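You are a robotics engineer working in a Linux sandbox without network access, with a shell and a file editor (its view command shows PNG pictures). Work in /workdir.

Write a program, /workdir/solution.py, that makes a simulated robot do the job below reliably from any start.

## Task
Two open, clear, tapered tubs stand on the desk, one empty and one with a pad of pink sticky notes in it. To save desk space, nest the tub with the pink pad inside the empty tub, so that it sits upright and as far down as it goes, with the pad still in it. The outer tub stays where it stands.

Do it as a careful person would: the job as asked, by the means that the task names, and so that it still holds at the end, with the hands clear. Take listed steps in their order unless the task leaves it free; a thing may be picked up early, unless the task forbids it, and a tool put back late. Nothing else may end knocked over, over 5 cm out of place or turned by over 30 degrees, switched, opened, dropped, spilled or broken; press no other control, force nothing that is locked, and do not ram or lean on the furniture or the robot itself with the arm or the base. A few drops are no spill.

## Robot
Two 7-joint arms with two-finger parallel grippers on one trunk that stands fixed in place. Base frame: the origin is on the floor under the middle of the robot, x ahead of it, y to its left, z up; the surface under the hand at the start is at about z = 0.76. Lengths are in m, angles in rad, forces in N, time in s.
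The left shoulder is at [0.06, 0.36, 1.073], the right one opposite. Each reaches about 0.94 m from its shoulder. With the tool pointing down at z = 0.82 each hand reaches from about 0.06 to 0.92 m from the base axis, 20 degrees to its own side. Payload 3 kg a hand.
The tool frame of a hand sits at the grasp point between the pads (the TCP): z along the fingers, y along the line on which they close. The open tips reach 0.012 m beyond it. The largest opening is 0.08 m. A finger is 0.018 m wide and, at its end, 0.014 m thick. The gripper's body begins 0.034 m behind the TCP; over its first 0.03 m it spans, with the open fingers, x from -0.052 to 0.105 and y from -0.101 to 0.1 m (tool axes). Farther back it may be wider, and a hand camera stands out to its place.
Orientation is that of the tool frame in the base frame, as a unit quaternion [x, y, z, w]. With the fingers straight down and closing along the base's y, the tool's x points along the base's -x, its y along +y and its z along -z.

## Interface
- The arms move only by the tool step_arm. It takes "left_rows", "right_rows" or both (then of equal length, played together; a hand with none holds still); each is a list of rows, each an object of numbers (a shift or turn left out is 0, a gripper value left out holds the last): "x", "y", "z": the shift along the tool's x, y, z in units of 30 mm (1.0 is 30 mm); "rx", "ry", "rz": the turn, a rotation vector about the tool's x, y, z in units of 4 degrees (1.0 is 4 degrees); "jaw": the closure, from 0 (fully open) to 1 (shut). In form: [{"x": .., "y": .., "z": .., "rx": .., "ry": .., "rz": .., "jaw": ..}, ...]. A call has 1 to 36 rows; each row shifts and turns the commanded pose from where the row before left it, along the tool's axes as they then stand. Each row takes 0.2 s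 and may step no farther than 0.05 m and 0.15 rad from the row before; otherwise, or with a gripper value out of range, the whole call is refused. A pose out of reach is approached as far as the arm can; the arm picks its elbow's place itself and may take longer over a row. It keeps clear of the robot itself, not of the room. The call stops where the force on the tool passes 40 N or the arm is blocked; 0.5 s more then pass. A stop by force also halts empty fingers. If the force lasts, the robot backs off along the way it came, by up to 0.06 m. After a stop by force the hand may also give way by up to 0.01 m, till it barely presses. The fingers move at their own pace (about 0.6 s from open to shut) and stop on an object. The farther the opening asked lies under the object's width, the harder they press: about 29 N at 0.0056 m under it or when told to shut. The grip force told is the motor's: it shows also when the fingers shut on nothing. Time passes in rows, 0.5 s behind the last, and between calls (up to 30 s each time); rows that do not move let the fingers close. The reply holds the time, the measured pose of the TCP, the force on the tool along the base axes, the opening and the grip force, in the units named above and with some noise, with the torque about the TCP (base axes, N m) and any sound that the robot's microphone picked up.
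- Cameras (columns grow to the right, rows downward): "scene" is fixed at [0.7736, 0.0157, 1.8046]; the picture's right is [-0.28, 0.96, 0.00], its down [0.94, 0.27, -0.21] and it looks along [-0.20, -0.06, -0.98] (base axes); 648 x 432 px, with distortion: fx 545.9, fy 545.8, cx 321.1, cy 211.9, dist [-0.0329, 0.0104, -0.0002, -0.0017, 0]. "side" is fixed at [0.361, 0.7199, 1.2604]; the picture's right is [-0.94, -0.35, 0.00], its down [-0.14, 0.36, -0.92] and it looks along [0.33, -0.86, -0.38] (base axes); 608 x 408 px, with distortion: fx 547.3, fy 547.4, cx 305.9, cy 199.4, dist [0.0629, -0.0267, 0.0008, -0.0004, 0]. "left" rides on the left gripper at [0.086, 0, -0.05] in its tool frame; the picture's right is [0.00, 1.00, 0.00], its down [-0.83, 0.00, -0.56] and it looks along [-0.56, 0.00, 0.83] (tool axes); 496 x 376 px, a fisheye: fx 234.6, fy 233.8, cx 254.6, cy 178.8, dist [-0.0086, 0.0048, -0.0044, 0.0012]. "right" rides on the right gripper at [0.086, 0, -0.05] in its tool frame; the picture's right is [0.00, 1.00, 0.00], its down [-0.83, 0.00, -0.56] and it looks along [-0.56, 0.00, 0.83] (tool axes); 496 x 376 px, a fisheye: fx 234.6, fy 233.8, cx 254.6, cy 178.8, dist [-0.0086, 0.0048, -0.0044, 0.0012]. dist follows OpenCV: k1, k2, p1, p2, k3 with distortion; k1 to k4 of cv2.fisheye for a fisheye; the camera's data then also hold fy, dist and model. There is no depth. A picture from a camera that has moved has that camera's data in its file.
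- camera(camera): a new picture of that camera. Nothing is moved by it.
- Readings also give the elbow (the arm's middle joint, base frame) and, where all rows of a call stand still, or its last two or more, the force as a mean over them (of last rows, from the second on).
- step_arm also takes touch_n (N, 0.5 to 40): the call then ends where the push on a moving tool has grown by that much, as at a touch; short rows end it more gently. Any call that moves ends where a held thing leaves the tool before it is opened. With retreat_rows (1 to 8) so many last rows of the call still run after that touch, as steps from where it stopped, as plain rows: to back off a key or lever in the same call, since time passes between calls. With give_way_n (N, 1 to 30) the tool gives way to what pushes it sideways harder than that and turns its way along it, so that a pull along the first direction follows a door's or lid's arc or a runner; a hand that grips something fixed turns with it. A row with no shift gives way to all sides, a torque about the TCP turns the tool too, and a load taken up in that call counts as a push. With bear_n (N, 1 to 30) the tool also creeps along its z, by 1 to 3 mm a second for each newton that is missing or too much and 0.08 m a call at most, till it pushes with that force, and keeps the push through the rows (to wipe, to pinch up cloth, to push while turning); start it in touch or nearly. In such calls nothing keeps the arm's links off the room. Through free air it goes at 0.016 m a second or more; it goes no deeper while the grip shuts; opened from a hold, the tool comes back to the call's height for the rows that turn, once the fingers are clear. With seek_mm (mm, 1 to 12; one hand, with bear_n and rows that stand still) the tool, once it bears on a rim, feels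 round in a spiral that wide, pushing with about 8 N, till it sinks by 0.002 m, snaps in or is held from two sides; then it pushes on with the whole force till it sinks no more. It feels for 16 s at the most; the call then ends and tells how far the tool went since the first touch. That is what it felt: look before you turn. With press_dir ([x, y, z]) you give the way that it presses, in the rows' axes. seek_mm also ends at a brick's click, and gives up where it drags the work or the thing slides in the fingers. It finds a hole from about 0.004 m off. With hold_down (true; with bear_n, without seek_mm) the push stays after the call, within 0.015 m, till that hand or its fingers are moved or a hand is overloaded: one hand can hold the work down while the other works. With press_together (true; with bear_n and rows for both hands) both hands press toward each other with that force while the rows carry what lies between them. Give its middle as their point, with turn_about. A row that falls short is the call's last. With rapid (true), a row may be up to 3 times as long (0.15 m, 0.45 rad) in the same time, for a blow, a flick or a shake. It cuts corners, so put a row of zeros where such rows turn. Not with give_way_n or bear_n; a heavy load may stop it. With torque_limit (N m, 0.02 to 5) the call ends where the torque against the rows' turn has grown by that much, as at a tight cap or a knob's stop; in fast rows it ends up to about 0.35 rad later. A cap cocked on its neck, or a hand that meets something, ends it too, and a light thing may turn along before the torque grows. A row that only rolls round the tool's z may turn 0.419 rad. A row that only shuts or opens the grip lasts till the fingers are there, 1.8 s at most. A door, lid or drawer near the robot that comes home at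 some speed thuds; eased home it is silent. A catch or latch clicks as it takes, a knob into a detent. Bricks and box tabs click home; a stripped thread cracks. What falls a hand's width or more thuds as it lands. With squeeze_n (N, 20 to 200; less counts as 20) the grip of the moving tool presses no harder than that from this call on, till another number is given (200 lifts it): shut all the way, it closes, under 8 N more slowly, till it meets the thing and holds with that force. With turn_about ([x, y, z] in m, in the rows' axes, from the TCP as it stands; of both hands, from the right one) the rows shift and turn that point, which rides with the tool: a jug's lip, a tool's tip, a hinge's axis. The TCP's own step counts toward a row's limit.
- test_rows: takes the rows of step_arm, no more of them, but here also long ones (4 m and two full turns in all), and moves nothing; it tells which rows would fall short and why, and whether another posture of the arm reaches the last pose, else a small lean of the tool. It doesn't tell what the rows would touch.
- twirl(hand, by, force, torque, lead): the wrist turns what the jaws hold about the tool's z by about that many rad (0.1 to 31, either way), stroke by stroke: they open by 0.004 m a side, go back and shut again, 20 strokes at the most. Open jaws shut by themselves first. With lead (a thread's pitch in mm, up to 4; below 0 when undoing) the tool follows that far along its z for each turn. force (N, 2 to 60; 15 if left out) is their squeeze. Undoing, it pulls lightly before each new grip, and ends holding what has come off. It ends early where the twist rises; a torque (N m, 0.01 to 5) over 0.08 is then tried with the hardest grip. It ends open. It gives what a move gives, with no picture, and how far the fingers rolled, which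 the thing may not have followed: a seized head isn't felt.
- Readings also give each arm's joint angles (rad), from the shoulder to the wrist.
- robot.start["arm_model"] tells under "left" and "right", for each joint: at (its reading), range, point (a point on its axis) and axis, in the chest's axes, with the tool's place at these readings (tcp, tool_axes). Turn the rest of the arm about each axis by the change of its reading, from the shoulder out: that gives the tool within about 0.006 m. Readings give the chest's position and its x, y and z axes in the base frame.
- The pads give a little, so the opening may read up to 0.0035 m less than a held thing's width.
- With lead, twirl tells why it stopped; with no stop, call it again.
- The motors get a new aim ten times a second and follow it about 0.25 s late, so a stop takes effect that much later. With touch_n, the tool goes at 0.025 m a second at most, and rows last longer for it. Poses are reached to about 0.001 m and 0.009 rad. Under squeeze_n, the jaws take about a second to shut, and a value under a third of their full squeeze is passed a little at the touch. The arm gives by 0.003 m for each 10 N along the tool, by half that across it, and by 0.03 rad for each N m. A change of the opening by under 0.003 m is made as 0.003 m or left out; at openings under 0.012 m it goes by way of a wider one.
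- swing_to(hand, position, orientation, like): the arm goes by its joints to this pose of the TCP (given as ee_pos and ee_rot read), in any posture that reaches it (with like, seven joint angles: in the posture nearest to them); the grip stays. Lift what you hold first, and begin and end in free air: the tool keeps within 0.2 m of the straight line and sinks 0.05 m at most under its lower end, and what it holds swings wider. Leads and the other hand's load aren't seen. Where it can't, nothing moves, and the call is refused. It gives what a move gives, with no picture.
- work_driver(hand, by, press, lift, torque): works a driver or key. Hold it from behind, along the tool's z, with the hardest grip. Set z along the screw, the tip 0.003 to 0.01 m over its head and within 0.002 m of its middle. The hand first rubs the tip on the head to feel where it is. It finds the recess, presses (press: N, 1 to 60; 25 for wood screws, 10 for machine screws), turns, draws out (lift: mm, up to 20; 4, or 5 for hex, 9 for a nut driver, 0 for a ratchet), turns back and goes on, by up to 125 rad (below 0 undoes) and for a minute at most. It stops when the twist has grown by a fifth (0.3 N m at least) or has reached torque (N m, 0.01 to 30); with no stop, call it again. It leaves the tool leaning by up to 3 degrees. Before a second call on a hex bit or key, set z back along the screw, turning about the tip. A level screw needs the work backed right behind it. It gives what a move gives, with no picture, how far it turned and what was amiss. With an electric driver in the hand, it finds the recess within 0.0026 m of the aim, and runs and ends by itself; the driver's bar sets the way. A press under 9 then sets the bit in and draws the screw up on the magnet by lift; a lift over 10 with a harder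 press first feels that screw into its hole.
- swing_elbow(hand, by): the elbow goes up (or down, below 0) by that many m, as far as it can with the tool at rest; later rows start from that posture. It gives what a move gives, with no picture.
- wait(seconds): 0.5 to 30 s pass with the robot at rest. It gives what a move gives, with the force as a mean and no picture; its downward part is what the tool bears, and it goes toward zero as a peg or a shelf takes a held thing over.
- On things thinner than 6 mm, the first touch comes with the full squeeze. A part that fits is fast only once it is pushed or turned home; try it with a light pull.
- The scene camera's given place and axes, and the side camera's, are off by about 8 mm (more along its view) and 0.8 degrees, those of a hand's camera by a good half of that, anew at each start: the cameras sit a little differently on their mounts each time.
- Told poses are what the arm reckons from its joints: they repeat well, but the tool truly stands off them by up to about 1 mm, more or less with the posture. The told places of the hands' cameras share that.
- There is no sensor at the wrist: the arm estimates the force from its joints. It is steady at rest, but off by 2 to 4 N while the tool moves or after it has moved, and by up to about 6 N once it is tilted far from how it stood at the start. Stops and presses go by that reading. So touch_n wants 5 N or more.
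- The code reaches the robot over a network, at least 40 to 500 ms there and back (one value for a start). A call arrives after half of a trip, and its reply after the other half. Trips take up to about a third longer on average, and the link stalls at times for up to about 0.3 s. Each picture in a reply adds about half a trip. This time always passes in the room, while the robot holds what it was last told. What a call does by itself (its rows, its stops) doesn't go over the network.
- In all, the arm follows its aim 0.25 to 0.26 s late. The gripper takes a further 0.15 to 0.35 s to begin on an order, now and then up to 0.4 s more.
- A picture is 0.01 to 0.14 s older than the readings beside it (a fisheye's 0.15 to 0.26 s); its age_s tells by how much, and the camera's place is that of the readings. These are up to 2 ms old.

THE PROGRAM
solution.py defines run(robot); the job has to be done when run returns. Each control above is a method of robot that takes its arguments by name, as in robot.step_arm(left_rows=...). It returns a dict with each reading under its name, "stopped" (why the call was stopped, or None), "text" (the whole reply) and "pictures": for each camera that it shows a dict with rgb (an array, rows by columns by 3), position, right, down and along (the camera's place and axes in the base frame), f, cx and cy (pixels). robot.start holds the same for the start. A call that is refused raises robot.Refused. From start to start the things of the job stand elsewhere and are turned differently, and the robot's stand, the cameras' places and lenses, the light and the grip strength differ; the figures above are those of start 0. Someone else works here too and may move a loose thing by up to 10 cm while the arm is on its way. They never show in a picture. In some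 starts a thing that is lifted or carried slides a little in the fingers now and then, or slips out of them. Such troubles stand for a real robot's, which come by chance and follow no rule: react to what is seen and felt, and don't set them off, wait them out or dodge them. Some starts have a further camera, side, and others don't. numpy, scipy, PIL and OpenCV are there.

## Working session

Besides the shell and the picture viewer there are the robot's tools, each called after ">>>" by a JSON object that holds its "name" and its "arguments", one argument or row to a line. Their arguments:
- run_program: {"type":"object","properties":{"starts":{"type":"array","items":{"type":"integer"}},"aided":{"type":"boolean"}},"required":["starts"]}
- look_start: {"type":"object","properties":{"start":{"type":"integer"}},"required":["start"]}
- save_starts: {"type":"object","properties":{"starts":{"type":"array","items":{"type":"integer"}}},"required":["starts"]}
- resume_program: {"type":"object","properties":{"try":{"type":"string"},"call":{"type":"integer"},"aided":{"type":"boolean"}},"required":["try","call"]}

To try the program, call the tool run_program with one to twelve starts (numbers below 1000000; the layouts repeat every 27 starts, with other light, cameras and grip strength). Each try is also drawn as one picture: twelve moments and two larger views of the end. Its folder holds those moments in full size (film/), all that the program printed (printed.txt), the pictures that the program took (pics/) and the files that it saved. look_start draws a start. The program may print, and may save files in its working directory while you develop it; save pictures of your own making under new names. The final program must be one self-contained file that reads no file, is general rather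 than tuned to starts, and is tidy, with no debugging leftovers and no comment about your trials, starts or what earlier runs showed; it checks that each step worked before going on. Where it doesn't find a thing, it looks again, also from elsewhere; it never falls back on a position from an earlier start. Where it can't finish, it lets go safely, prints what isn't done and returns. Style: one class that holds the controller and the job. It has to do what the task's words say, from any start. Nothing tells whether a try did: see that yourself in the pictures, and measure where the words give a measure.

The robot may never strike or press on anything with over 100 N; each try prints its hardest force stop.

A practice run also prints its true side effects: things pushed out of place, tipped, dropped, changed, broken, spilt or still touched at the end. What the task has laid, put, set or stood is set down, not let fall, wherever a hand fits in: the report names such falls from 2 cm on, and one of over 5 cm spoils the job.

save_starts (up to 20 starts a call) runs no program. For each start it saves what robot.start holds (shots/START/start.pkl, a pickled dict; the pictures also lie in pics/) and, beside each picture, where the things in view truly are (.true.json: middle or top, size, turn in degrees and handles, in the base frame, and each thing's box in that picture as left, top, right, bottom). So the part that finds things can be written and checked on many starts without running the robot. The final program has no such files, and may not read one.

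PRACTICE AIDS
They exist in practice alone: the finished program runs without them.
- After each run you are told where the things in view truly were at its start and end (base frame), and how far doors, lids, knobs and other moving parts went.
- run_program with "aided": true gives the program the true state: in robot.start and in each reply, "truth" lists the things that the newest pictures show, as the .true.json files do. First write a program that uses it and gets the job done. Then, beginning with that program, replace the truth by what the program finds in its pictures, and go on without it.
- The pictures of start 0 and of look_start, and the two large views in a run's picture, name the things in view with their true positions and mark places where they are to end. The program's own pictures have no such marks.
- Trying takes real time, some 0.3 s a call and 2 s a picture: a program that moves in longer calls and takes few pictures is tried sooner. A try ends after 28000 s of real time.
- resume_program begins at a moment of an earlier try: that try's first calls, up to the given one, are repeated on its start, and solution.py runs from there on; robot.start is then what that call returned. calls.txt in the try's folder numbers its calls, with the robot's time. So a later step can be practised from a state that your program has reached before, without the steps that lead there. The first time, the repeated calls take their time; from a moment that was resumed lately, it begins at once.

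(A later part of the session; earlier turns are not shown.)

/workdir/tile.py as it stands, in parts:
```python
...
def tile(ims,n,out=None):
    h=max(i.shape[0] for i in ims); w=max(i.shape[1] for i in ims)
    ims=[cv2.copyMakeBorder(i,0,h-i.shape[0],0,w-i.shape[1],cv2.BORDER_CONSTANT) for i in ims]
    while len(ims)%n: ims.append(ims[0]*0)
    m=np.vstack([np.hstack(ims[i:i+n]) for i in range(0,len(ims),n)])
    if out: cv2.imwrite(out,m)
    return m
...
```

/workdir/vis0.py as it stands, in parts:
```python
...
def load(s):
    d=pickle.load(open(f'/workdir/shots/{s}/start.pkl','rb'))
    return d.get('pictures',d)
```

View /workdir/v/t.png

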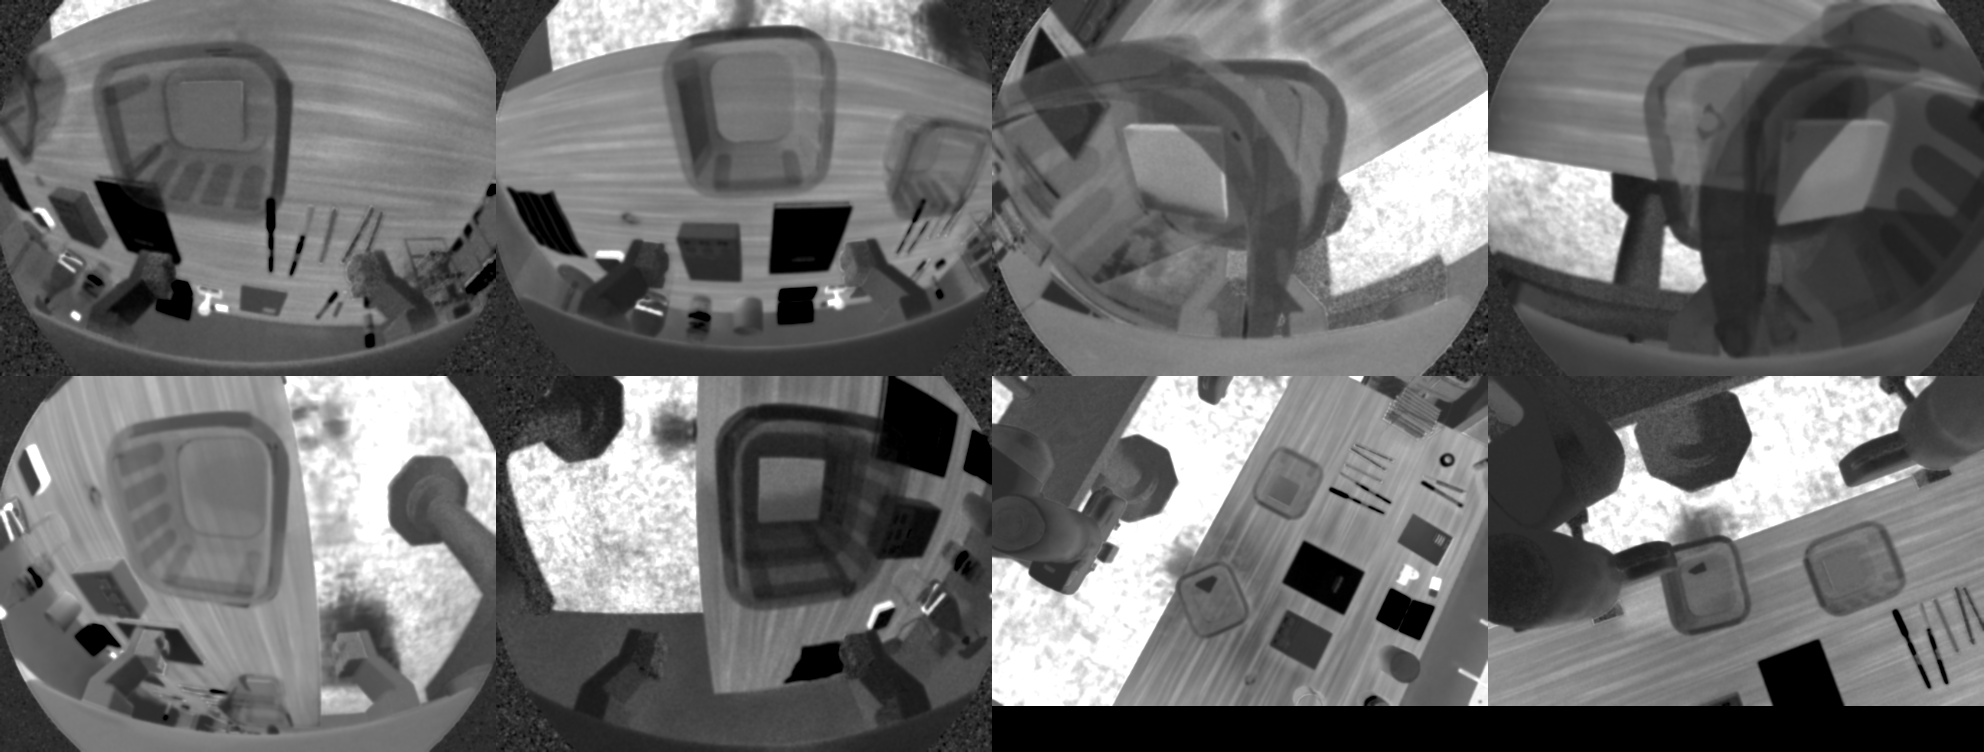

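```bash
cd /workdir; ls; cat explib.py; cat e3h.py; cat e7.py; cat vis0.py; cat tile.py; nproc; free -g
```

```text
crop.py
e1.py
e2.py
e3.py
e3h.py
e4.py
e5.py
e6.py
e7.py
explib.py
lst.py
mont.py
pics
runs
shots
solution.py
start0
tile.py
v
vis0.py
import numpy as np, pickle
import builtins
_f=open("log.txt","w")
def print(*a): builtins.print(*a,file=_f,flush=True)
from scipy.spatial.transform import Rotation as Rot
def down(yaw, lean=0.0, pitch=0.0):
    """tool pointing down; yaw 0: tool y = +y. lean about tool x, pitch about tool y"""
    return Rot.from_euler('z',yaw)*Rot.from_quat([0,1,0,0])*Rot.from_euler('x',lean)*Rot.from_euler('y',pitch)
class B:
    def __init__(s,robot):
        s.r=robot; s.last=robot.start; s.log=[]
    def pose(s,h):
        return np.array(s.last[h+'_ee_pos']),Rot.from_quat(s.last[h+'_ee_rot'])
    def rows(s,p0,R0,p1,R1,step=0.04,turn=0.12,n=None):
        dr=(R0.inv()*R1).as_rotvec()
        n=n or max(1,int(np.ceil(max(np.linalg.norm(p1-p0)/step,np.linalg.norm(dr)/turn))))
        out=[]
        for i in range(n):
            R=R0*Rot.from_rotvec(dr*i/n)
            d=R.inv().apply((p1-p0)/n)/0.03; r=np.degrees(dr/n)/4
            out.append(dict(x=d[0],y=d[1],z=d[2],rx=r[0],ry=r[1],rz=r[2]))
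        return [{k:float(v) for k,v in o.items()} for o in out]
    def move(s,h,p,R=None,step=0.04,jaw=None,**kw):
        p0,R0=s.pose(h); R=R0 if R is None else R
        rows=s.rows(p0,R0,np.array(p,float),R,step)
        if jaw is not None: rows[0]['jaw']=jaw
        for i in range(0,len(rows),36):
            s.last=s.r.step_arm(**{h+'_rows':rows[i:i+36]},**kw)
            if s.last['stopped']: print('stopped',s.last['stopped']); break
        s.show(h,'move'); return s.last
    def jaw(s,h,j,**kw):
        s.last=s.r.step_arm(**{h+'_rows':[{'jaw':j},{},{},{}]},**kw); s.show(h,'jaw'); return s.last
    def show(s,h,tag):
        l=s.last; print(tag,h,l['t'],l[h+'_ee_pos'],l[h+'_ee_rot'],'F',l[h+'_ft_force'],'w',l[h+'_grip_width'],l[h+'_grasp_force'])
    def pic(s,c,tag=''):
        r=s.r.camera(camera=c); p=dict(r['pictures'][c]); p['tag']=tag; p['cam']=c; p['truth']=r.get('truth')
        p['read']={k:v for k,v in s.last.items() if k not in('pictures','truth','arm_model')}
        s.log.append(p); return r
    def save(s,n='log.pkl'): pickle.dump(s.log,open(n,'wb'))
    def tubs(s,r):
        return [t for t in r['truth'] if t['name']=='storage box'] if isinstance(r['truth'],list) else r['truth']
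HALF=(0.0955,0.0855); LEAN=np.radians(9.3); GZ=0.840
SH={'left':np.array([0.06,0.36,1.073]),'right':np.array([0.06,-0.36,1.073])}
def wrap(a): return (a+np.pi)%(2*np.pi)-np.pi
def stretch(h,p,R):
    z=R.apply([0,0,1]); d=p-0.207*z-SH[h]; al=d@z
    return np.hypot(np.linalg.norm(d-al*z)-0.088,al)
def q7(h,p,psi):
    az=np.arctan2(p[1]-SH[h][1],p[0]-SH[h][0]); a=(psi-az)*(1 if h=='left' else -1)
    return wrap(a+0.785)
def grasp(t,k,flip,z):
    a=t[2]+k*np.pi/2; n=np.array([np.cos(a),np.sin(a),0]); ez=np.array([0,0,1.])
    zt=-np.cos(LEAN)*ez-np.sin(LEAN)*n; yt=flip*(n*np.cos(LEAN)-ez*np.sin(LEAN))
    R=Rot.from_matrix(np.stack([np.cross(yt,zt),yt,zt],1))
    return np.array([t[0],t[1],z])+n*(HALF[k%2]-0.0150),R,a-flip*np.pi/2
def plan(A,Bb):
    best=[]
    for h in SH:
        for k in range(4):
            for flip in(1,-1):
                for k2 in(k,k+2):
                    p,R,psi=grasp(A,k,flip,GZ+0.12); p2,R2,psi2=grasp(Bb,k2,flip,GZ+0.12)
                    s=max(stretch(h,p,R),stretch(h,p2,R2)); j1,j2=q7(h,p,psi),q7(h,p2,psi2)
                    if max(abs(j1),abs(j2))>2.5 or s>0.712 or abs(j1-j2)>2.6: continue
                    best.append((max(s,0.64)*20+0.3*abs(j1-j2)+0.15*abs(j1-0.785)+30*(k%2==0),h,k,flip,k2,s,j1,j2))
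    return min(best)
def run(robot):
    b=B(robot); b.show=lambda *a:None; h='right'
    def upd(tag='',r=None):
        r=r or b.last; tb=sorted([t for t in r['truth'] if t['name']=='storage box'],key=lambda t:(t['centre'][2],t['centre'][1]))
        pad=[t['centre'] for t in r['truth'] if t['name']=='sticky notes']
        l=b.last
        print('T',tag,*[(*t['centre'],t['yaw'],t['tilt']) for t in tb],pad,'|',l[h+'_ee_pos'],l[h+'_ft_force'][2],l[h+'_grip_width'],l[h+'_grasp_force'])
        return [np.array([t['centre'][0],t['centre'][1],np.radians(t['yaw'])]) for t in tb]
    def pic(c,tag): return upd(tag,b.pic(c,tag))
    O,A=upd('start')
    b.move('left',[A[0],A[1],1.03],down(0)); O,A=pic('left','viewA')
    b.move('right',[O[0],O[1],1.03],down(0)); O,A=pic('right','viewO')
    pl=plan(A,O); print('plan',pl[1:5]); _,h,k,flip,k2,*_=pl; o='left' if h=='right' else 'right'; sg=1 if o=='left' else -1
    b.move(o,[0.42,sg*0.5,1.1],down(0))
    def via(p,R,psi):
        j=q7(h,p,psi); p0,R0=b.pose(h); psi0=np.arctan2(*(-R0.apply([1,0,0]))[[1,0]]); j0=q7(h,p0,psi0)
        if abs(j-j0)>2.0: b.move(h,p0,Rot.from_euler('z',(j-j0)/2*(1 if h=='left' else -1))*R0)
        b.move(h,p,R)
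    p2,R2,psi2=grasp(O,k2,flip,GZ); via(p2+[0,0,0.12],R2,psi2); O,A=pic(h,'preO')
    b.move(h,p2+[0,0,0.06],R2); O,A=pic(h,'preO2'); b.move(h,p2+[0,0,0.12],R2)
    p,R,psi=grasp(A,k,flip,GZ); via(p+[0,0,0.12],R,psi); O,A=pic(h,'pre'); b.pic('scene','clear')
    p,R,psi=grasp(A,k,flip,GZ)
    b.move(h,p+[0,0,0.06],R); O,A=pic(h,'pre2')
    p,R,psi=grasp(A,k,flip,GZ)
    b.move(h,p+[0,0,0.05],R,jaw=0.4); b.move(h,p,R,step=0.015); pic(h,'open')
    b.jaw(h,1.0); pic(h,'shut')
    b.move(h,p+[0,0,0.015],R,step=0.01); pic(h,'lift1')
    b.move(h,p+[0,0,0.125],R,step=0.025); O,_=pic(h,'lift2')
    p2,R2,psi2=grasp(O,k2,flip,GZ)
    b.move(h,(p+p2)/2+[0,0,0.125],R*Rot.from_rotvec((R.inv()*R2).as_rotvec()/2),step=0.025); pic(h,'mid')
    n=np.array([np.cos(O[2]+k2*np.pi/2),np.sin(O[2]+k2*np.pi/2),0]); xt=R2.apply([1,0,0])
    b.move(h,p2+[0,0,0.125]-0.04*n+0.015*xt,R2,step=0.025); pic(h,'peek')
    b.move(h,p2+[0,0,0.125],R2,step=0.025); O,I=pic(h,'over'); b.pic('scene','over')
    if np.linalg.norm(O[:2]-I[:2])>0.02 or b.last[h+'_grip_width']<0.0015: b.save(); return
    p2=p2+np.r_[O[:2]-I[:2],0]
    zi=max(t['centre'][2] for t in b.last['truth'] if t['name']=='storage box'); p2[2]=b.last[h+'_ee_pos'][2]-(zi-0.811)
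    b.move(h,p2+[0,0,0.085],R2,step=0.015); pic(h,'half')
    n=np.array([np.cos(O[2]+k2*np.pi/2),np.sin(O[2]+k2*np.pi/2),0]); t=np.cross([0,0,1],n)
    def rel(tag):
        tb=sorted([t for t in b.last['truth'] if t['name']=='storage box'],key=lambda t:t['centre'][2])
        d=np.array(tb[1]['centre'])-tb[0]['centre']; e=np.array(b.last[h+'_ee_pos'])-p2; g=np.array(tb[0]['centre'])-np.r_[O[:2],0]
        print('REL',tag,np.round([d@n*1e3,d@t*1e3,d[2]*1e3]),'hand',np.round([e@n*1e3,e@t*1e3]),'outer',np.round([g@n*1e3,g@t*1e3]),tb[1]['tilt'],tb[1]['yaw']-tb[0]['yaw'])
    for z,a in ((0.092,0.017),(0.082,0.012)):
        for d in (n,-n,0*n,t,-t,0*n):
            b.move(h,p2+[0,0,z]+d*a,R2,step=0.008); rel(z)
    O=upd('wiggled')[0]; p2[:2]=grasp(O,k2,flip,GZ)[0][:2]
    b.move(h,p2+[0,0,0.082],R2,step=0.008)
    b.move(h,p2+[0,0,0.068],R2,step=0.002,touch_n=5); pic(h,'down')
    b.jaw(h,0.4); upd('released')
    p,R=b.pose(h); b.move(h,p+[0,0,0.11],R,step=0.02); b.jaw(h,0); pic(h,'after')
    b.move(h,[0.42,-sg*0.5,1.1],down(0))
    b.move('right',[O[0],O[1],1.09],down(0)); pic('right','after2'); b.pic('scene','after')
    b.save()
import numpy as np, cv2, pickle
def project(cam,P):
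    d=np.asarray(P,float)-cam['position']
    x,y,z=d@cam['right'],d@cam['down'],d@cam['along']
    k=cam['dist']
    if cam['model']=='fisheye':
        r=np.hypot(x,y)+1e-12; t=np.arctan2(r,z); t2=t*t
        s=t*(1+t2*(k[0]+t2*(k[1]+t2*(k[2]+t2*k[3]))))/r
        u,v=x*s,y*s; ok=t<1.05
    else:
        ok=z>0.05; z=np.maximum(z,0.05); x,y=x/z,y/z; r2=x*x+y*y
        s=1+r2*(k[0]+r2*(k[1]+r2*k[4]))
        u=x*s+2*k[2]*x*y+k[3]*(r2+2*x*x); v=y*s+k[2]*(r2+2*y*y)+2*k[3]*x*y; ok&=r2<1
    u=u*cam['f']+cam['cx']; v=v*cam['fy']+cam['cy']
    h,w=cam['rgb'].shape[:2]
    return u,v,ok&(u>=0)&(v>=0)&(u<w-1)&(v<h-1)
def ortho(cam,img,c,yaw,half,res,z):
    a=np.arange(-half,half+1e-9,res); X,Y=np.meshgrid(a,a)
    cs,sn=np.cos(yaw),np.sin(yaw)
    P=np.stack([c[0]+cs*X-sn*Y,c[1]+sn*X+cs*Y,np.full_like(X,z)],-1)
    u,v,ok=project(cam,P)
    o=cv2.remap(img,u.astype(np.float32),v.astype(np.float32),cv2.INTER_CUBIC)
    return o,ok
def load(s):
    d=pickle.load(open(f'/workdir/shots/{s}/start.pkl','rb'))
    return d.get('pictures',d)
import cv2, sys, numpy as np, glob
def tile(ims,n,out=None):
    h=max(i.shape[0] for i in ims); w=max(i.shape[1] for i in ims)
    ims=[cv2.copyMakeBorder(i,0,h-i.shape[0],0,w-i.shape[1],cv2.BORDER_CONSTANT) for i in ims]
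    while len(ims)%n: ims.append(ims[0]*0)
    m=np.vstack([np.hstack(ims[i:i+n]) for i in range(0,len(ims),n)])
    if out: cv2.imwrite(out,m)
    return m
if __name__=='__main__':
    sc=float(sys.argv[3])
    tile([cv2.resize(cv2.imread(f),None,fx=sc,fy=sc,interpolation=cv2.INTER_CUBIC if sc>1 else cv2.INTER_AREA) for f in sys.argv[4:]],int(sys.argv[2]),sys.argv[1])
2
               total        used        free      shared  buff/cache   available
Mem:               3           0           3           0           0           3
Swap:              0           0           0
```

View /workdir/start0/pics/000_scene.png

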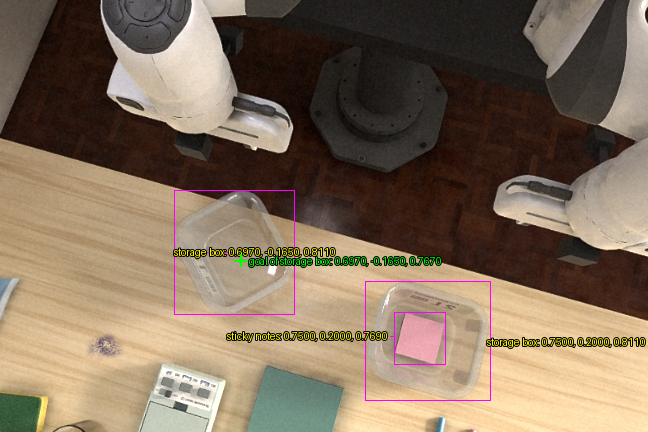

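```bash
cd /workdir; ls runs; cat > show.py <<'E'
import pickle,sys,cv2,numpy as np
from tile import tile
L=pickle.load(open(f'runs/{sys.argv[1]}/log.pkl','rb'))
tags=sys.argv[3].split(',')
ims=[]
for t in tags:
    for p in L:
        if p['tag']==t and p['cam'] in('left','right'):
            im=cv2.cvtColor(p['rgb'],cv2.COLOR_RGB2BGR).copy(); cv2.putText(im,t,(5,15),0,0.5,(0,255,255)); ims.append(im); break
tile(ims,3,sys.argv[2])
E
python show.py 011_start1 v/a.png viewA,viewO,preO,pre,open,lift2,peek,over,after
```

```text
003_start9
004_start6
005_start9
006_start0
006_start3
007_start18
008_start16
009_start1
009_start12
009_start13
009_start14
009_start17
009_start2
009_start21
009_start22
009_start24
009_start28
009_start33
009_start8
010_start12
010_start13
010_start24
010_start28
010_start33
011_start1
011_start2
011_start34
011_start8
```

View /workdir/v/a.png

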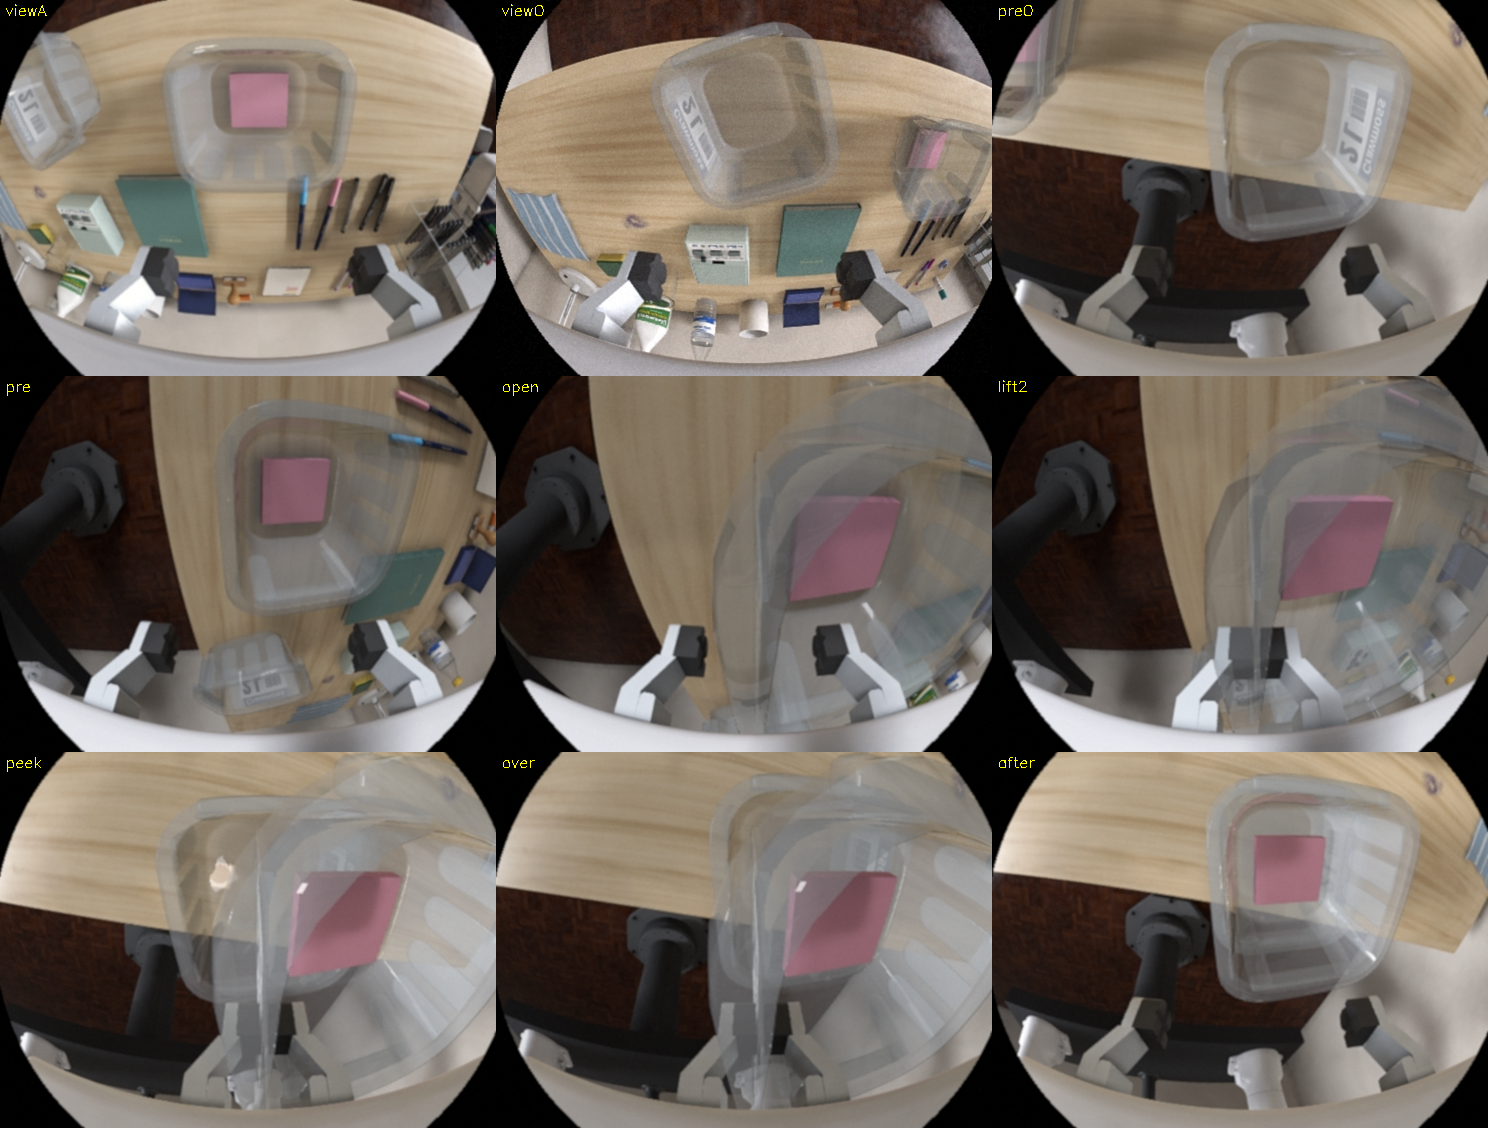

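```bash
cd /workdir; for f in e4.py e5.py; do echo == $f; cat $f; done; for r in 005_start9 007_start18 008_start16; do echo == $r; cat runs/$r/printed.txt runs/$r/log.txt 2>/dev/null | cut -c1-200 | tail -25; done
```

```text
== e4.py
def run(robot):
    b=B(robot); b.show=lambda *a:None
    def upd(tag=''):
        r=b.last; tb=[t for t in r['truth'] if t['name']=='storage box']
        print('T',tag,[(t['centre'],t['yaw'],t['tilt']) for t in tb],r[h+'_ee_pos'][2],r[h+'_ft_force'])
        return [np.array([t['centre'][0],t['centre'][1],np.radians(t['yaw'])]) for t in sorted(tb,key=lambda t:(t['centre'][2],t['centre'][1]))]
    h='right'; O,A=upd()
    k=3; flip=1
    b.move('left',[0.42,0.5,1.1],down(0))
    p,R,psi=grasp(A,k,flip,GZ)
    b.move(h,p+[0,0,0.1],R,jaw=0.4); b.move(h,p,R); b.jaw(h,1.0)
    b.move(h,p+[0,0,0.125],R,step=0.025)
    k2=min((1,3),key=lambda k:grasp(O,k,flip,GZ)[0][0]); print(k2)
    p2,R2,_=grasp(O,k2,flip,GZ); b.move(h,p2+[0,0,0.125],R2,step=0.025)
    for d in [(0,0,0),(0.004,0,0),(-0.004,0,0),(0,0.004,0),(0,-0.004,0),(0,0,0.06),(0,0,-0.06),(0.009,0,0),(0,0.009,0),(0.007,0.007,0),(0,0,0.15),(0,0,0.3),(0,0,1.57),(0,0,0)]:
        p2,R2,_=grasp(O+d,k2,flip,GZ)
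        b.move(h,p2+[0,0,0.115],R2,step=0.025)
        b.move(h,p2+[0,0,0.0],R2,step=0.005,touch_n=5); O=upd(str(d))[0]
        b.pic('side','side'+str(d))
        p,R=b.pose(h)
        if d!=(0,0,0) or len(b.log)<3: b.move(h,p+[0,0,0.04],R,step=0.02)
    b.jaw(h,0.6); O=upd('released')[0]
    p,R=b.pose(h); b.move(h,p+[0,0,0.04],R,step=0.02)
    # push on the pad in the middle is out of finger reach; push on rims
    for kk in (k2,k2+1,k2-1):
        p2,R2,ps=grasp(O,kk,flip,GZ)
        b.move(h,p2+[0,0,0.12],down(ps),jaw=1.0)
        b.move(h,p2+[0,0,0.03],down(ps),step=0.004,touch_n=30); O=upd('push')[0]
        b.move(h,p2+[0,0,0.12],down(ps))
    b.move(h,[0.5,-0.5,1.1],down(0),jaw=0)
    b.move('left',[O[0]-0.0,O[1]+0.22,1.0],down(-np.pi/2)); b.pic('left','s0')
    b.move('left',[O[0]-0.0,O[1]+0.19,0.91],down(-np.pi/2,0,-0.3)); b.pic('left','s1')
    b.move('left',[O[0]-0.075,O[1]+0.15,0.85],down(-np.pi/2,0,-0.3)); b.pic('left','s2')
    b.move('left',[O[0]-0.075,O[1]+0.19,0.95],down(-np.pi/2))
    upd('end')
    b.save()
== e5.py
def run(robot):
    b=B(robot); b.show=lambda *a:None
    def upd(tag=''):
        r=b.last; tb=[t for t in r['truth'] if t['name']=='storage box']
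        print('T',tag,[(t['centre'],t['yaw'],t['tilt'],t['foot_top_z']) for t in tb],r[h+'_ee_pos'][2],r[h+'_ft_force'])
        return [np.array([t['centre'][0],t['centre'][1],np.radians(t['yaw'])]) for t in sorted(tb,key=lambda t:(t['centre'][2],t['centre'][1]))]
    h='right'; O,A=upd()
    b.move('left',[0.42,0.5,1.1],down(0))
    def side(tag,z):
        b.move(h,[O[0]-0.13,O[1]-0.075,1.0],down(0,0,-0.9),jaw=0)
        b.move(h,[O[0]-0.125,O[1]-0.075,z],down(0,0,-0.9)); b.pic(h,tag)
        b.move(h,[O[0]-0.13,O[1]-0.075,1.05],down(0,0,-0.9))
    side('alone',0.85)
    k=3; flip=1
    p,R,psi=grasp(A,k,flip,GZ)
    b.move(h,p+[0,0,0.1],R,jaw=0.4); b.move(h,p,R); b.jaw(h,1.0)
    b.move(h,p+[0,0,0.125],R,step=0.025)
    k2=3
    p2,R2,_=grasp(O,k2,flip,GZ); b.move(h,p2+[0,0,0.125],R2,step=0.025); O,I=upd('over')
    p2=p2+np.r_[O[:2]-I[:2],0]
    b.move(h,p2+[0,0,0.085],R2,step=0.02); O,I=upd('85')
    for z in (0.080,0.076,0.073,0.071,0.070,0.069,0.068):
        b.move(h,p2+[0,0,z],R2,step=0.002); upd(str(z))
    b.jaw(h,0.6); O=upd('released')[0]
    p,R=b.pose(h); b.move(h,p+[0,0,0.06],R,step=0.02)
    side('nested',0.88)
    # push with both hands at once on the two short ends
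    pts={}
    for hh,kk in (('right',2),('left',0)):
        pts[hh]=grasp(O,kk,1,0.99)[0]
    ends=sorted(pts.values(),key=lambda p:p[0])
    print(ends)
    b.move(h,[O[0],O[1],1.05],down(0),jaw=1.0)
    for kk in (3,0,1,2):
        p2,R2,ps=grasp(O,kk,flip,GZ)
        b.move(h,p2+[0,0,0.1],down(0))
        b.move(h,p2+[0,0,0.05],down(0),step=0.002,touch_n=5); upd('touch')
        b.move(h,p2+[0,0,0.05],down(0),step=0.002,touch_n=28); upd('push')
        b.move(h,p2+[0,0,0.1],down(0)); O=upd('up')[0]
    b.save()
== 005_start9
move left 70.2 [0.6497, 0.2872, 0.8622] [0.001, 1.0, 0.0, -0.003] F [-0.4, -0.3, 1.0] w 0.0397 0.1
jaw left 73.1 [0.6499, 0.2873, 0.8625] [0.0, 1.0, 0.0, -0.003] F [-0.5, -0.2, 1.1] w 0.0146 17.3
    [([0.64, 0.199, 0.811], -90.0, 0), ([0.616, -0.293, 0.811], -6.0, 0)]
jaw left 75.1 [0.6499, 0.2873, 0.8625] [0.0, 1.0, 0.0, -0.003] F [-0.5, -0.2, 1.1] w 0.0395 0.1
move left 75.9 [0.6497, 0.287, 0.8584] [0.0, 1.0, 0.001, 0.002] F [-2.7, -0.7, -1.3] w 0.0395 0.0
jaw left 78.7 [0.6498, 0.2868, 0.8582] [0.0, 1.0, 0.0, 0.002] F [-0.8, -0.5, -1.7] w 0.0154 17.1
    [([0.64, 0.199, 0.811], -90.0, 0), ([0.616, -0.293, 0.811], -6.0, 0)]
jaw left 80.7 [0.6498, 0.2868, 0.8582] [0.0, 1.0, 0.0, 0.002] F [-0.9, -0.7, -1.8] w 0.0403 0.1
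move left 81.5 [0.6501, 0.2868, 0.8525] [0.0, 1.0, 0.0, 0.002] F [0.2, -1.9, 0.4] w 0.0403 0.0
jaw left 84.5 [0.65, 0.2869, 0.8523] [-0.001, 1.0, -0.001, -0.003] F [-0.7, -0.4, 1.7] w 0.0161 17.1
    [([0.64, 0.199, 0.811], -90.0, 0), ([0.616, -0.293, 0.811], -6.0, 0)]
jaw left 86.5 [0.65, 0.2869, 0.8523] [-0.001, 1.0, -0.001, -0.003] F [-0.7, -0.5, 1.8] w 0.0403 0.0
move left 87.3 [0.6498, 0.2869, 0.8455] [0.0, 1.0, 0.0, 0.002] F [-0.6, 0.6, 1.5] w 0.0403 0.0
jaw left 90.2 [0.65, 0.2871, 0.8456] [-0.001, 1.0, -0.001, 0.002] F [-0.6, 1.0, 1.3] w 0.0173 16.8
    [([0.64, 0.2, 0.811], -90.0, 0), ([0.616, -0.293, 0.811], -6.0, 0)]
jaw left 92.2 [0.65, 0.2871, 0.8456] [-0.001, 1.0, -0.001, 0.002] F [-0.7, 0.6, 1.3] w 0.0403 0.1
move left 93.0 [0.6504, 0.287, 0.84] [-0.001, 1.0, -0.001, 0.002] F [-0.5, 0.2, 1.6] w 0.0403 0.1
jaw left 96.0 [0.6504, 0.2869, 0.8403] [0.0, 1.0, 0.0, 0.002] F [-0.8, -0.3, 1.9] w 0.0181 17.3
    [([0.64, 0.2, 0.811], -90.0, 0), ([0.616, -0.293, 0.811], -6.0, 0)]
jaw left 98.0 [0.6503, 0.287, 0.8397] [0.0, 1.0, 0.0, 0.002] F [-0.8, -0.6, 0.3] w 0.0401 0.0
move left 98.8 [0.6494, 0.2866, 0.8337] [-0.001, 1.0, -0.001, -0.002] F [0.1, 1.0, 0.7] w 0.0401 0.1
jaw left 101.6 [0.6494, 0.287, 0.8343] [0.0, 1.0, -0.002, -0.002] F [-0.9, 0.0, 1.6] w 0.019 17.3
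    [([0.64, 0.201, 0.811], -90.0, 0), ([0.616, -0.293, 0.811], -6.0, 0)]
jaw left 103.6 [0.6494, 0.2868, 0.8343] [0.0, 1.0, 0.003, -0.004] F [-1.4, -1.5, 1.0] w 0.0401 0.0
move left 104.8 [0.6496, 0.2878, 0.95] [0.0, 1.0, -0.001, 0.002] F [-1.1, -1.2, 0.4] w 0.0401 0.1
== 007_start18
T (0, 0, 0.06) [([0.673, -0.195, 0.885], -102.0, 3), ([0.673, -0.193, 0.811], -104.0, 0)] 0.9317 [-0.7, 0.0, -2.3]
stopped stopped in row 10 (right hand): the force on the tool changed by as much as was asked; the commanded pose now lies on the row's line, as far along as the tool got
T (0, 0, -0.06) [([0.673, -0.195, 0.886], -107.0, 4), ([0.674, -0.193, 0.811], -105.0, 0)] 0.9322 [-0.8, 0.6, -3.6]
stopped stopped in row 11 (right hand): the force on the tool changed by as much as was asked; the commanded pose now lies on the row's line, as far along as the tool got
T (0.009, 0, 0) [([0.685, -0.195, 0.886], -105.0, 3), ([0.679, -0.196, 0.811], -103.0, 0)] 0.9304 [-1.3, 0.1, -0.3]
stopped stopped in row 10 (right hand): the force on the tool changed by as much as was asked; the commanded pose now lies on the row's line, as far along as the tool got
T (0, 0.009, 0) [([0.681, -0.186, 0.887], -103.0, 3), ([0.679, -0.192, 0.811], -103.0, 0)] 0.9344 [-1.2, -0.7, -3.7]
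stopped stopped in row 6 (right hand): the force on the tool changed by as much as was asked; the commanded pose now lies on the row's line, as far along as the tool got
T (0.007, 0.007, 0) [([0.688, -0.179, 0.906], -102.0, 8), ([0.68, -0.192, 0.811], -102.0, 0)] 0.9536 [-0.7, -0.7, -3.6]
stopped stopped in row 8 (right hand): the force on the tool changed by as much as was asked; the commanded pose now lies on the row's line, as far along as the tool got
T (0, 0, 0.15) [([0.681, -0.183, 0.9], -92.0, 11), ([0.68, -0.192, 0.811], -102.0, 0)] 0.9471 [-0.8, -0.9, -1.3]
stopped stopped in row 9 (right hand): the force on the tool changed by as much as was asked; the commanded pose now lies on the row's line, as far along as the tool got
T (0, 0, 0.3) [([0.681, -0.182, 0.898], -83.0, 13), ([0.682, -0.193, 0.811], -100.0, 0)] 0.9421 [-1.3, -0.9, -2.0]
stopped stopped in row 8 (right hand): the force on the tool changed by as much as was asked; the commanded pose now lies on the row's line, as far along as the tool got
T (0, 0, 1.57) [([0.669, -0.19, 0.898], -7.0, 16), ([0.68, -0.192, 0.811], -100.0, 0)] 0.9448 [1.2, -0.4, -2.4]
stopped stopped in row 8 (right hand): the force on the tool changed by as much as was asked; the commanded pose now lies on the row's line, as far along as the tool got
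T (0, 0, 0) [([0.683, -0.176, 0.897], -97.0, 17), ([0.68, -0.192, 0.811], -100.0, 0)] 0.9438 [-1.4, -1.6, -1.5]
T released [([0.68, -0.185, 0.885], -98.0, 25), ([0.68, -0.192, 0.811], -100.0, 0)] 0.9438 [-1.4, -1.5, -0.2]
stopped stopped in row 11 (right hand): the force on the tool changed by as much as was asked; the commanded pose now lies on the row's line, as far along as the tool got
T push [([0.681, -0.186, 0.886], -97.0, 25), ([0.681, -0.192, 0.811], -100.0, 0)] 0.9548 [-0.4, 0.8, 3.0]
stopped stopped in row 23 (right hand): the force on the tool changed by as much as was asked; the commanded pose now lies on the row's line, as far along as the tool got
T push [([0.681, -0.185, 0.885], -98.0, 26), ([0.681, -0.193, 0.811], -100.0, 0)] 0.9071 [-1.8, 0.6, 3.5]
stopped stopped in row 10 (right hand): the force on the tool changed by as much as was asked; the commanded pose now lies on the row's line, as far along as the tool got
T push [([0.691, -0.14, 0.885], -111.0, 26), ([0.689, -0.148, 0.811], -113.0, 0)] 0.9606 [-0.3, -1.0, 2.1]
T end [([0.691, -0.14, 0.885], -111.0, 26), ([0.689, -0.148, 0.811], -113.0, 0)] 1.1012 [-1.4, 0.4, -0.2]
== 008_start16
T 0.07 [([0.646, -0.231, 0.881], 0.0, 0, [0.829, 0.933]), ([0.646, -0.231, 0.811], 0.0, 0, [0.76, 0.862])] 0.9287 [1.3, -0.5, 4.3]
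T 0.069 [([0.646, -0.231, 0.881], 0.0, 1, [0.829, 0.933]), ([0.646, -0.231, 0.811], 0.0, 0, [0.76, 0.862])] 0.9286 [2.7, -1.7, 5.4]
T 0.068 [([0.646, -0.231, 0.88], 0.0, 1, [0.828, 0.933]), ([0.646, -0.231, 0.811], 0.0, 0, [0.76, 0.862])] 0.9276 [0.7, -3.4, 10.7]
T released [([0.646, -0.231, 0.881], 0.0, 1, [0.828, 0.933]), ([0.646, -0.231, 0.811], 0.0, 0, [0.76, 0.862])] 0.9278 [0.4, -0.8, 0.2]
[array([ 0.5568, -0.231 ,  0.99  ]), array([ 0.7352, -0.231 ,  0.99  ])]
stopped stopped in row 11 (right hand): the force on the tool changed by as much as was asked; the commanded pose now lies on the row's line, as far along as the tool got
T touch [([0.646, -0.231, 0.881], 0.0, 1, [0.828, 0.933]), ([0.646, -0.231, 0.811], 0.0, 0, [0.76, 0.862])] 0.9424 [-0.1, 0.1, 0.2]
stopped stopped in row 9 (right hand): the force on the tool changed by as much as was asked; the commanded pose now lies on the row's line, as far along as the tool got
T push [([0.646, -0.231, 0.88], 0.0, 2, [0.826, 0.934]), ([0.646, -0.231, 0.811], 0.0, 0, [0.76, 0.862])] 0.9404 [-1.5, -3.2, 3.2]
T up [([0.646, -0.231, 0.88], 0.0, 2, [0.826, 0.934]), ([0.646, -0.231, 0.811], 0.0, 0, [0.76, 0.862])] 0.9568 [-0.4, -2.5, -2.7]
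stopped stopped in row 10 (right hand): the force on the tool changed by as much as was asked; the commanded pose now lies on the row's line, as far along as the tool got
T touch [([0.646, -0.231, 0.88], 0.0, 2, [0.826, 0.934]), ([0.646, -0.231, 0.811], 0.0, 0, [0.76, 0.862])] 0.9436 [-0.2, -1.2, 1.0]
stopped stopped in row 13 (right hand): the force on the tool changed by as much as was asked; the commanded pose now lies on the row's line, as far along as the tool got
T push [([0.645, -0.231, 0.88], 0.0, 4, [0.822, 0.938]), ([0.646, -0.231, 0.811], 0.0, 0, [0.76, 0.862])] 0.9373 [-2.0, -0.3, 2.7]
T up [([0.645, -0.231, 0.88], 0.0, 4, [0.822, 0.938]), ([0.646, -0.231, 0.811], 0.0, 0, [0.76, 0.862])] 0.9574 [-2.3, 0.0, -1.9]
stopped stopped in row 9 (right hand): the force on the tool changed by as much as was asked; the commanded pose now lies on the row's line, as far along as the tool got
T touch [([0.645, -0.231, 0.88], 0.0, 4, [0.822, 0.938]), ([0.646, -0.231, 0.811], 0.0, 0, [0.76, 0.862])] 0.9443 [-0.1, -0.6, 2.3]
stopped stopped in row 10 (right hand): the force on the tool changed by as much as was asked; the commanded pose now lies on the row's line, as far along as the tool got
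T push [([0.645, -0.231, 0.88], 0.0, 4, [0.821, 0.939]), ([0.646, -0.231, 0.811], 0.0, 0, [0.76, 0.862])] 0.943 [-0.6, -0.4, 2.9]
T up [([0.645, -0.231, 0.88], 0.0, 4, [0.822, 0.939]), ([0.646, -0.231, 0.811], 0.0, 0, [0.76, 0.862])] 0.9566 [-1.5, -0.4, -1.2]
stopped stopped in row 6 (right hand): the force on the tool changed by as much as was asked; the commanded pose now lies on the row's line, as far along as the tool got
T touch [([0.645, -0.231, 0.88], 0.0, 4, [0.822, 0.939]), ([0.646, -0.231, 0.811], 0.0, 0, [0.76, 0.862])] 0.9504 [0.7, 0.7, 1.7]
stopped stopped in row 9 (right hand): the force on the tool changed by as much as was asked; the commanded pose now lies on the row's line, as far along as the tool got
T push [([0.646, -0.23, 0.88], 0.0, 3, [0.824, 0.935]), ([0.647, -0.23, 0.811], 0.0, 0, [0.76, 0.862])] 0.9475 [-3.6, -2.2, 4.7]
T up [([0.646, -0.23, 0.88], 0.0, 3, [0.825, 0.936]), ([0.647, -0.23, 0.811], 0.0, 0, [0.76, 0.862])] 0.9571 [-0.5, -0.4, -1.0]
```

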